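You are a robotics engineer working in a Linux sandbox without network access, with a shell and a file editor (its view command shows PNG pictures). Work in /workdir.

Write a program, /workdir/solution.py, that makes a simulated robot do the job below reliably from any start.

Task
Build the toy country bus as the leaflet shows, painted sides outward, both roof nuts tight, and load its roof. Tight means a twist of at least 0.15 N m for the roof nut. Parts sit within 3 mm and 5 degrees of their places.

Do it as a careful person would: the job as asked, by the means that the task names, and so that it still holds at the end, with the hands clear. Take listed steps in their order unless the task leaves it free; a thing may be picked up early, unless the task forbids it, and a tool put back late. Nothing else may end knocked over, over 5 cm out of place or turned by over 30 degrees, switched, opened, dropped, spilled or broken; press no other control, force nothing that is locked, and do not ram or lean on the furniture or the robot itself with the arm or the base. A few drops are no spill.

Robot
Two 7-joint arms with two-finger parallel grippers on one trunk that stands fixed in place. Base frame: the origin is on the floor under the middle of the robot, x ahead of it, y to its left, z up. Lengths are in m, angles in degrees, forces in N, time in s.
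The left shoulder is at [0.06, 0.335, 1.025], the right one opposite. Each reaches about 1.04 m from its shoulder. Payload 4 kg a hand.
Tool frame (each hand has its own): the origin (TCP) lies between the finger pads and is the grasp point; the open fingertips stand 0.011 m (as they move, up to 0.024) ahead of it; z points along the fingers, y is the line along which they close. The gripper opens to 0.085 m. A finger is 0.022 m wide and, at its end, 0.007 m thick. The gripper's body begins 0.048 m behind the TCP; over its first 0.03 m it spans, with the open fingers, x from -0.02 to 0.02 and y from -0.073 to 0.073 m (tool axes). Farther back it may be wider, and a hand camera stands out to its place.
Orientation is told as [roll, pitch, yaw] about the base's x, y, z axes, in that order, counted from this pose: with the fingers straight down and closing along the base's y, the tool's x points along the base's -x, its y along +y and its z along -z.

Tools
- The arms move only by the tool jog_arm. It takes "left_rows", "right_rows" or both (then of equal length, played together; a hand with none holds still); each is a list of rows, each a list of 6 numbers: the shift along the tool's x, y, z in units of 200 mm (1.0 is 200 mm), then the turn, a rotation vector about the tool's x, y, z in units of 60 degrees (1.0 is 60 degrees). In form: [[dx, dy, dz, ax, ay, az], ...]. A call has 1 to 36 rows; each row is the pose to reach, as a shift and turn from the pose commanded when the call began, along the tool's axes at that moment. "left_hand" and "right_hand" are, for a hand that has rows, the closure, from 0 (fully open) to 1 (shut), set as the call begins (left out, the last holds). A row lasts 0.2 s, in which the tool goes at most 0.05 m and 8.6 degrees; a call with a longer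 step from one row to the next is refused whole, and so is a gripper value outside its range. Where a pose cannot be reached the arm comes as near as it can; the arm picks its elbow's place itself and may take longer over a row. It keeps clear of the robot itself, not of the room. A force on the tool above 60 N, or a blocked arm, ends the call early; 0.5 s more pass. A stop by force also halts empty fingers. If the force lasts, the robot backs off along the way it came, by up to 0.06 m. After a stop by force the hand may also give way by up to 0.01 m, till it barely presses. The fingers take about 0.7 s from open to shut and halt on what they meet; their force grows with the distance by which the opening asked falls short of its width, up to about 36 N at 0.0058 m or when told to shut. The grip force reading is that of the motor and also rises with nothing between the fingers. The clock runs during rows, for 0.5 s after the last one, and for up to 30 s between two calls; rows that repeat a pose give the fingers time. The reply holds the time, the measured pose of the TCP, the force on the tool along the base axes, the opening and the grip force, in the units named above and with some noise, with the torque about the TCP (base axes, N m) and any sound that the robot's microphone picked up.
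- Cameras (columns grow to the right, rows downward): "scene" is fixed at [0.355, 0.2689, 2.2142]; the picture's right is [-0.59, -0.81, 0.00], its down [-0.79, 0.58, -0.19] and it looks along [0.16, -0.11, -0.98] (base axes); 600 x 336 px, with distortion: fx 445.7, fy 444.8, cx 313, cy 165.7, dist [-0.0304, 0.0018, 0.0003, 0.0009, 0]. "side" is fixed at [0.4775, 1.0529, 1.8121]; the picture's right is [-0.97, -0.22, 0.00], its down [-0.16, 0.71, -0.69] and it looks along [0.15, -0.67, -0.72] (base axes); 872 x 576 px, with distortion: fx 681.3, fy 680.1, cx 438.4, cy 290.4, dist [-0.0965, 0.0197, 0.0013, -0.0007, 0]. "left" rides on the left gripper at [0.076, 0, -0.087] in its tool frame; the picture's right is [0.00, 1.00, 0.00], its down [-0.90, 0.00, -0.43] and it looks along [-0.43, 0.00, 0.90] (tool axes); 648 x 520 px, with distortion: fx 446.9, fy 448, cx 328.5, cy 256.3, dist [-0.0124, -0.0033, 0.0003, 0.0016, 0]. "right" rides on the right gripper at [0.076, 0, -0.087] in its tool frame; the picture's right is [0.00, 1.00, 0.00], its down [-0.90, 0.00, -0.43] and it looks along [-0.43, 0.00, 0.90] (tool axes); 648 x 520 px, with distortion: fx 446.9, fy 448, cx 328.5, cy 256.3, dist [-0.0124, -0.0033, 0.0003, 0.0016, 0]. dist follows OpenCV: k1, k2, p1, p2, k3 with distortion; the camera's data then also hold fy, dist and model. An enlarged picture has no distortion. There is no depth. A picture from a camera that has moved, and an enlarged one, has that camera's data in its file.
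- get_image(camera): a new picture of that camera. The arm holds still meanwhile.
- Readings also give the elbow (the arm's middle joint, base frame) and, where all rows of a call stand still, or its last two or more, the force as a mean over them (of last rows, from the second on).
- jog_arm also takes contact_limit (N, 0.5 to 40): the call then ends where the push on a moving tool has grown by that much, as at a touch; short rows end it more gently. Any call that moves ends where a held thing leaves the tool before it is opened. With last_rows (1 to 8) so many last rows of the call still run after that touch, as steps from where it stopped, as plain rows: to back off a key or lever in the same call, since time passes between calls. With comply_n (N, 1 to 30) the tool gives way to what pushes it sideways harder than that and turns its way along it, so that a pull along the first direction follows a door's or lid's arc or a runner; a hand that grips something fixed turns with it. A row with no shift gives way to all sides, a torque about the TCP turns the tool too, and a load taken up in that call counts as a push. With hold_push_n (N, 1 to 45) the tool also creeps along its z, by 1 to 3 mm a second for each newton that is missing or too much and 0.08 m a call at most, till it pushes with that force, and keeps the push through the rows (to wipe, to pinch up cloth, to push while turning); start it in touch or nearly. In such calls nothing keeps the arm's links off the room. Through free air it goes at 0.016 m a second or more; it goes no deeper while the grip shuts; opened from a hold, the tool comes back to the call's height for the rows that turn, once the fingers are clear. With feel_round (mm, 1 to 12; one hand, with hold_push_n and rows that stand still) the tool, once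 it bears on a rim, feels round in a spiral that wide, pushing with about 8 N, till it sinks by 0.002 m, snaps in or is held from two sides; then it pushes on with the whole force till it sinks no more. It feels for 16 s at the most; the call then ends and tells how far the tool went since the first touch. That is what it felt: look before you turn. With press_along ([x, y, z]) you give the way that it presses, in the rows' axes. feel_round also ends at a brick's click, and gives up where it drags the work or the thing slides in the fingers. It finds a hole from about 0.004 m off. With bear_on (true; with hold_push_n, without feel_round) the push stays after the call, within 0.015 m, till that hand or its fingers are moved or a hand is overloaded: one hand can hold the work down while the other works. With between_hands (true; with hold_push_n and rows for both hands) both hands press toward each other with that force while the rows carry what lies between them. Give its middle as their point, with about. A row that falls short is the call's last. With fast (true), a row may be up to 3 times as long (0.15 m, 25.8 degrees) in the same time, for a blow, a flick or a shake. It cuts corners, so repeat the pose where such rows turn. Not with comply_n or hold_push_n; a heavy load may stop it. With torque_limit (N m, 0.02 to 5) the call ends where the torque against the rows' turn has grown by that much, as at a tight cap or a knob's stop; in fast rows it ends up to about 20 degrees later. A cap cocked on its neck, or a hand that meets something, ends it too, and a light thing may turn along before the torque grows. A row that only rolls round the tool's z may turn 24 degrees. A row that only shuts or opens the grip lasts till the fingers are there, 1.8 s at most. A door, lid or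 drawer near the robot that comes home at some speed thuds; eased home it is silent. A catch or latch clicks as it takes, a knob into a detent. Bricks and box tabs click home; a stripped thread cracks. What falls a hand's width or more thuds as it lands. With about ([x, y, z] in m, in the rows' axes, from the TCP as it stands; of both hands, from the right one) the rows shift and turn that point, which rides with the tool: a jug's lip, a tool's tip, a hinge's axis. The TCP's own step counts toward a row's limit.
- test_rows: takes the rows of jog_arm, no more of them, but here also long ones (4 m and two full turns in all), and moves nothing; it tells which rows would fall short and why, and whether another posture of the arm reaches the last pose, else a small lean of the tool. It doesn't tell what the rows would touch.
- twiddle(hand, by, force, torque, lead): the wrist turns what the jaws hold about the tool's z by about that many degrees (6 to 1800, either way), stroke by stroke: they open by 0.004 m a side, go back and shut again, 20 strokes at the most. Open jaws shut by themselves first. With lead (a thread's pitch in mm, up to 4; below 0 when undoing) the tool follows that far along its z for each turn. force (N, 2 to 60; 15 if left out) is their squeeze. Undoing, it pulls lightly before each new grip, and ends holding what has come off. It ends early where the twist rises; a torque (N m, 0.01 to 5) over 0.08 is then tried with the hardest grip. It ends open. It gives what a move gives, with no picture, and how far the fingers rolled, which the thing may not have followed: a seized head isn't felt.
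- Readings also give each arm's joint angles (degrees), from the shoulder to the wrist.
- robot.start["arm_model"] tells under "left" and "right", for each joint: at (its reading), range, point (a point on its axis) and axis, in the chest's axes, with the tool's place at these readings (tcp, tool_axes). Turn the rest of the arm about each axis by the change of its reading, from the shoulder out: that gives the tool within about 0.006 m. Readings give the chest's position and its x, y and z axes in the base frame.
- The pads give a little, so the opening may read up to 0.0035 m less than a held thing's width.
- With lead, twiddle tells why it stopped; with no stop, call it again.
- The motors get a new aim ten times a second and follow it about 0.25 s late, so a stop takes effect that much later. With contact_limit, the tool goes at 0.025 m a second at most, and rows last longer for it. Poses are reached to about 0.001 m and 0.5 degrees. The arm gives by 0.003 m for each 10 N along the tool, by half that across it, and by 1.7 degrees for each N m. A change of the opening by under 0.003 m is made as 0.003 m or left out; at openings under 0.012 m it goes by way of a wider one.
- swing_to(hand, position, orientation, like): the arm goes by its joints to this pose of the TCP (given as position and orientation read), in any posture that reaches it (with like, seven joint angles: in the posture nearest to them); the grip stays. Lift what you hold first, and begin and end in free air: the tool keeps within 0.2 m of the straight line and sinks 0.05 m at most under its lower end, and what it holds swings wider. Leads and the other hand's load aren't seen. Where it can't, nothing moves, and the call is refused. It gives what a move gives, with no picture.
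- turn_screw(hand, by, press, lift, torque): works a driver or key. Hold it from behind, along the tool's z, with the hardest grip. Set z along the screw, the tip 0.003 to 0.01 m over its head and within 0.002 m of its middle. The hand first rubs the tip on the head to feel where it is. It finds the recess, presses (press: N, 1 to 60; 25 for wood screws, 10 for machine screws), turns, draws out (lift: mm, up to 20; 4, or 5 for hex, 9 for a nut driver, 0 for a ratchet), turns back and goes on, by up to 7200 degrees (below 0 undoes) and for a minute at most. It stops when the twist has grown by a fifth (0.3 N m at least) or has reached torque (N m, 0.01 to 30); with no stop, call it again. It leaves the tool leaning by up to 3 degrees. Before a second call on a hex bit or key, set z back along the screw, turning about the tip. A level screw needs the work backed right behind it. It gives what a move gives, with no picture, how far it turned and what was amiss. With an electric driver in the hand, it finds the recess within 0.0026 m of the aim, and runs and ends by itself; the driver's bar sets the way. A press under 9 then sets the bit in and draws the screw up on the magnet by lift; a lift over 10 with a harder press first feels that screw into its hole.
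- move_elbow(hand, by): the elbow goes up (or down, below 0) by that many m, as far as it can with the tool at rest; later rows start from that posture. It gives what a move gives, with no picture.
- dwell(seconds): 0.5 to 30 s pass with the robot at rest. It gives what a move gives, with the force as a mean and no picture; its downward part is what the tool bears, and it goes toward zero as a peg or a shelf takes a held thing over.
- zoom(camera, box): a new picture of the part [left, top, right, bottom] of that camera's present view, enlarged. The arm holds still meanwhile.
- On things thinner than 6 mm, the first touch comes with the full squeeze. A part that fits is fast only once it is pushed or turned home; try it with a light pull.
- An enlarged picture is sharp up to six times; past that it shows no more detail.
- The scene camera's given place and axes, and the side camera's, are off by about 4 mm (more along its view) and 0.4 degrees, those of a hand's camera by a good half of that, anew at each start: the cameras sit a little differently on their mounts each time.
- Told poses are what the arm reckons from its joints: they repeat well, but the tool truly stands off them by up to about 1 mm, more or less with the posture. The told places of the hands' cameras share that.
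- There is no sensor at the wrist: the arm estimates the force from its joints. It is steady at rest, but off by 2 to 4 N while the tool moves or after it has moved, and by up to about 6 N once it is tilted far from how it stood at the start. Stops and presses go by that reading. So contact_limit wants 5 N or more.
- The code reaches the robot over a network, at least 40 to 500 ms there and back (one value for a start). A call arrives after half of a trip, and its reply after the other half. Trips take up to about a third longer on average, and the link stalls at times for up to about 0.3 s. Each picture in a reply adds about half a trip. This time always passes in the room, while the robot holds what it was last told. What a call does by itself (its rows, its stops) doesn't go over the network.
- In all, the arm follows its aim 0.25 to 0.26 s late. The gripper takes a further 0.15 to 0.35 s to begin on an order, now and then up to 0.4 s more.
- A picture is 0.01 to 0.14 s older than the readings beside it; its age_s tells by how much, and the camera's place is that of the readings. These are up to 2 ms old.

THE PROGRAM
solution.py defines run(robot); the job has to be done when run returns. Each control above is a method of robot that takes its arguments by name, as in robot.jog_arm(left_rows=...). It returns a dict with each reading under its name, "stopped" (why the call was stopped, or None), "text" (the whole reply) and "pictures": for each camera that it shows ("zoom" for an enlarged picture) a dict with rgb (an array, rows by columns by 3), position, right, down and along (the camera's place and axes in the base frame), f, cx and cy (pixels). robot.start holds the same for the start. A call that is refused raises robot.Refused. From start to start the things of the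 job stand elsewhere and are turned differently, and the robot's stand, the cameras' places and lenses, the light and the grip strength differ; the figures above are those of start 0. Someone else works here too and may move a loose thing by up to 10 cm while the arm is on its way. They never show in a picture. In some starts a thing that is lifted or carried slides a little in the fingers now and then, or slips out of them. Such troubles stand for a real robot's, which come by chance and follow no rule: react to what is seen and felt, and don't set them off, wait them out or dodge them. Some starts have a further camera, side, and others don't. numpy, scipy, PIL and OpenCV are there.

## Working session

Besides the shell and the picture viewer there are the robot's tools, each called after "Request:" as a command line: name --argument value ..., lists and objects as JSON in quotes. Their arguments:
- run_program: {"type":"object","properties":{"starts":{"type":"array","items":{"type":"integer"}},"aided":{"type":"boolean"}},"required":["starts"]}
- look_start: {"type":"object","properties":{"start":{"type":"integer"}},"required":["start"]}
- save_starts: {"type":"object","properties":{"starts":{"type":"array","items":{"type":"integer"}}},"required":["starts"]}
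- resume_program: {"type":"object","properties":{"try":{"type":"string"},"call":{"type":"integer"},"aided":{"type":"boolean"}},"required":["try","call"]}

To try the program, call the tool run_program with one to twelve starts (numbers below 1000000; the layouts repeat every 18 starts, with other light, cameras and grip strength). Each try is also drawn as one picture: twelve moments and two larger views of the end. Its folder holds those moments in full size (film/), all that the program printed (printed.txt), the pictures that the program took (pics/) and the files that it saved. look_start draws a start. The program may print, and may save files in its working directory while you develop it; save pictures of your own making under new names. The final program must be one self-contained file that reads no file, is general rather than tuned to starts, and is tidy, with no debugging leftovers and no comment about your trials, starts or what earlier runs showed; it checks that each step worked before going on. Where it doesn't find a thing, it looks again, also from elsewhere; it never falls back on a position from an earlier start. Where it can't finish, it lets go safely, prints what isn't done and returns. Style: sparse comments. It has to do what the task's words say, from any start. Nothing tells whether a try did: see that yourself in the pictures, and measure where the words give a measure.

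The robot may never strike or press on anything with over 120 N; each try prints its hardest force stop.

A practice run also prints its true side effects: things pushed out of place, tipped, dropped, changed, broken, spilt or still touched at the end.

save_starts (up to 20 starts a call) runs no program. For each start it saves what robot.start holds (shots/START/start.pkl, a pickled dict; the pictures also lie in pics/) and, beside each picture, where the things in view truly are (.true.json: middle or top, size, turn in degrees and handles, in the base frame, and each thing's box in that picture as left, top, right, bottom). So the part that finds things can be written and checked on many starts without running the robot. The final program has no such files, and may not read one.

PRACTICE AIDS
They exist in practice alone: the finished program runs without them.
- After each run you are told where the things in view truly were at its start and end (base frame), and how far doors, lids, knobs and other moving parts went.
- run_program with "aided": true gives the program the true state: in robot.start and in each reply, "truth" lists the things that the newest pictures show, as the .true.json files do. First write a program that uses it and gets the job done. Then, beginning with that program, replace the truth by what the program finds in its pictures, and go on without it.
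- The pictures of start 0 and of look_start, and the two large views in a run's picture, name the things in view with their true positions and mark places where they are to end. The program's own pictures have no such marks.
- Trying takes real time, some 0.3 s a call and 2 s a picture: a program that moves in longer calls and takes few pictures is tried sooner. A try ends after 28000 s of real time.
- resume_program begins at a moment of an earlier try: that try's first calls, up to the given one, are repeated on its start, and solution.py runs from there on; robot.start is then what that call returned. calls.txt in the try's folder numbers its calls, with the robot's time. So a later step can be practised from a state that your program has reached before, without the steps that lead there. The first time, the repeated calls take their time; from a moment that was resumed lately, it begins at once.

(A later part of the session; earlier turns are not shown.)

View /tmp/n.png

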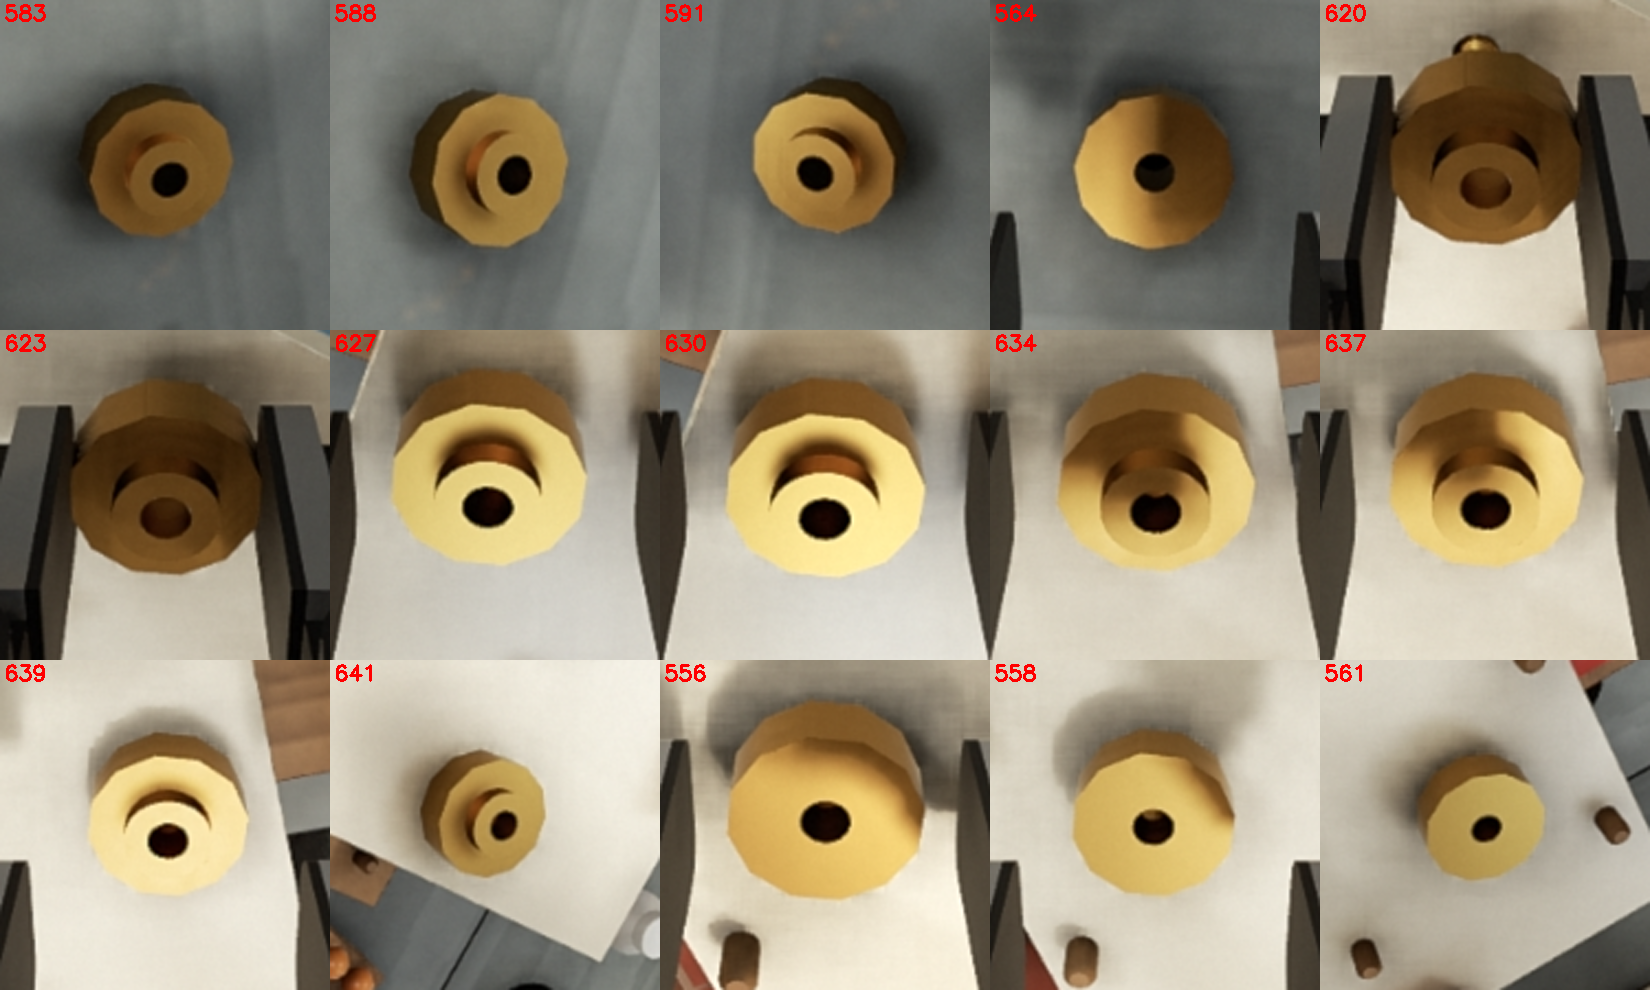

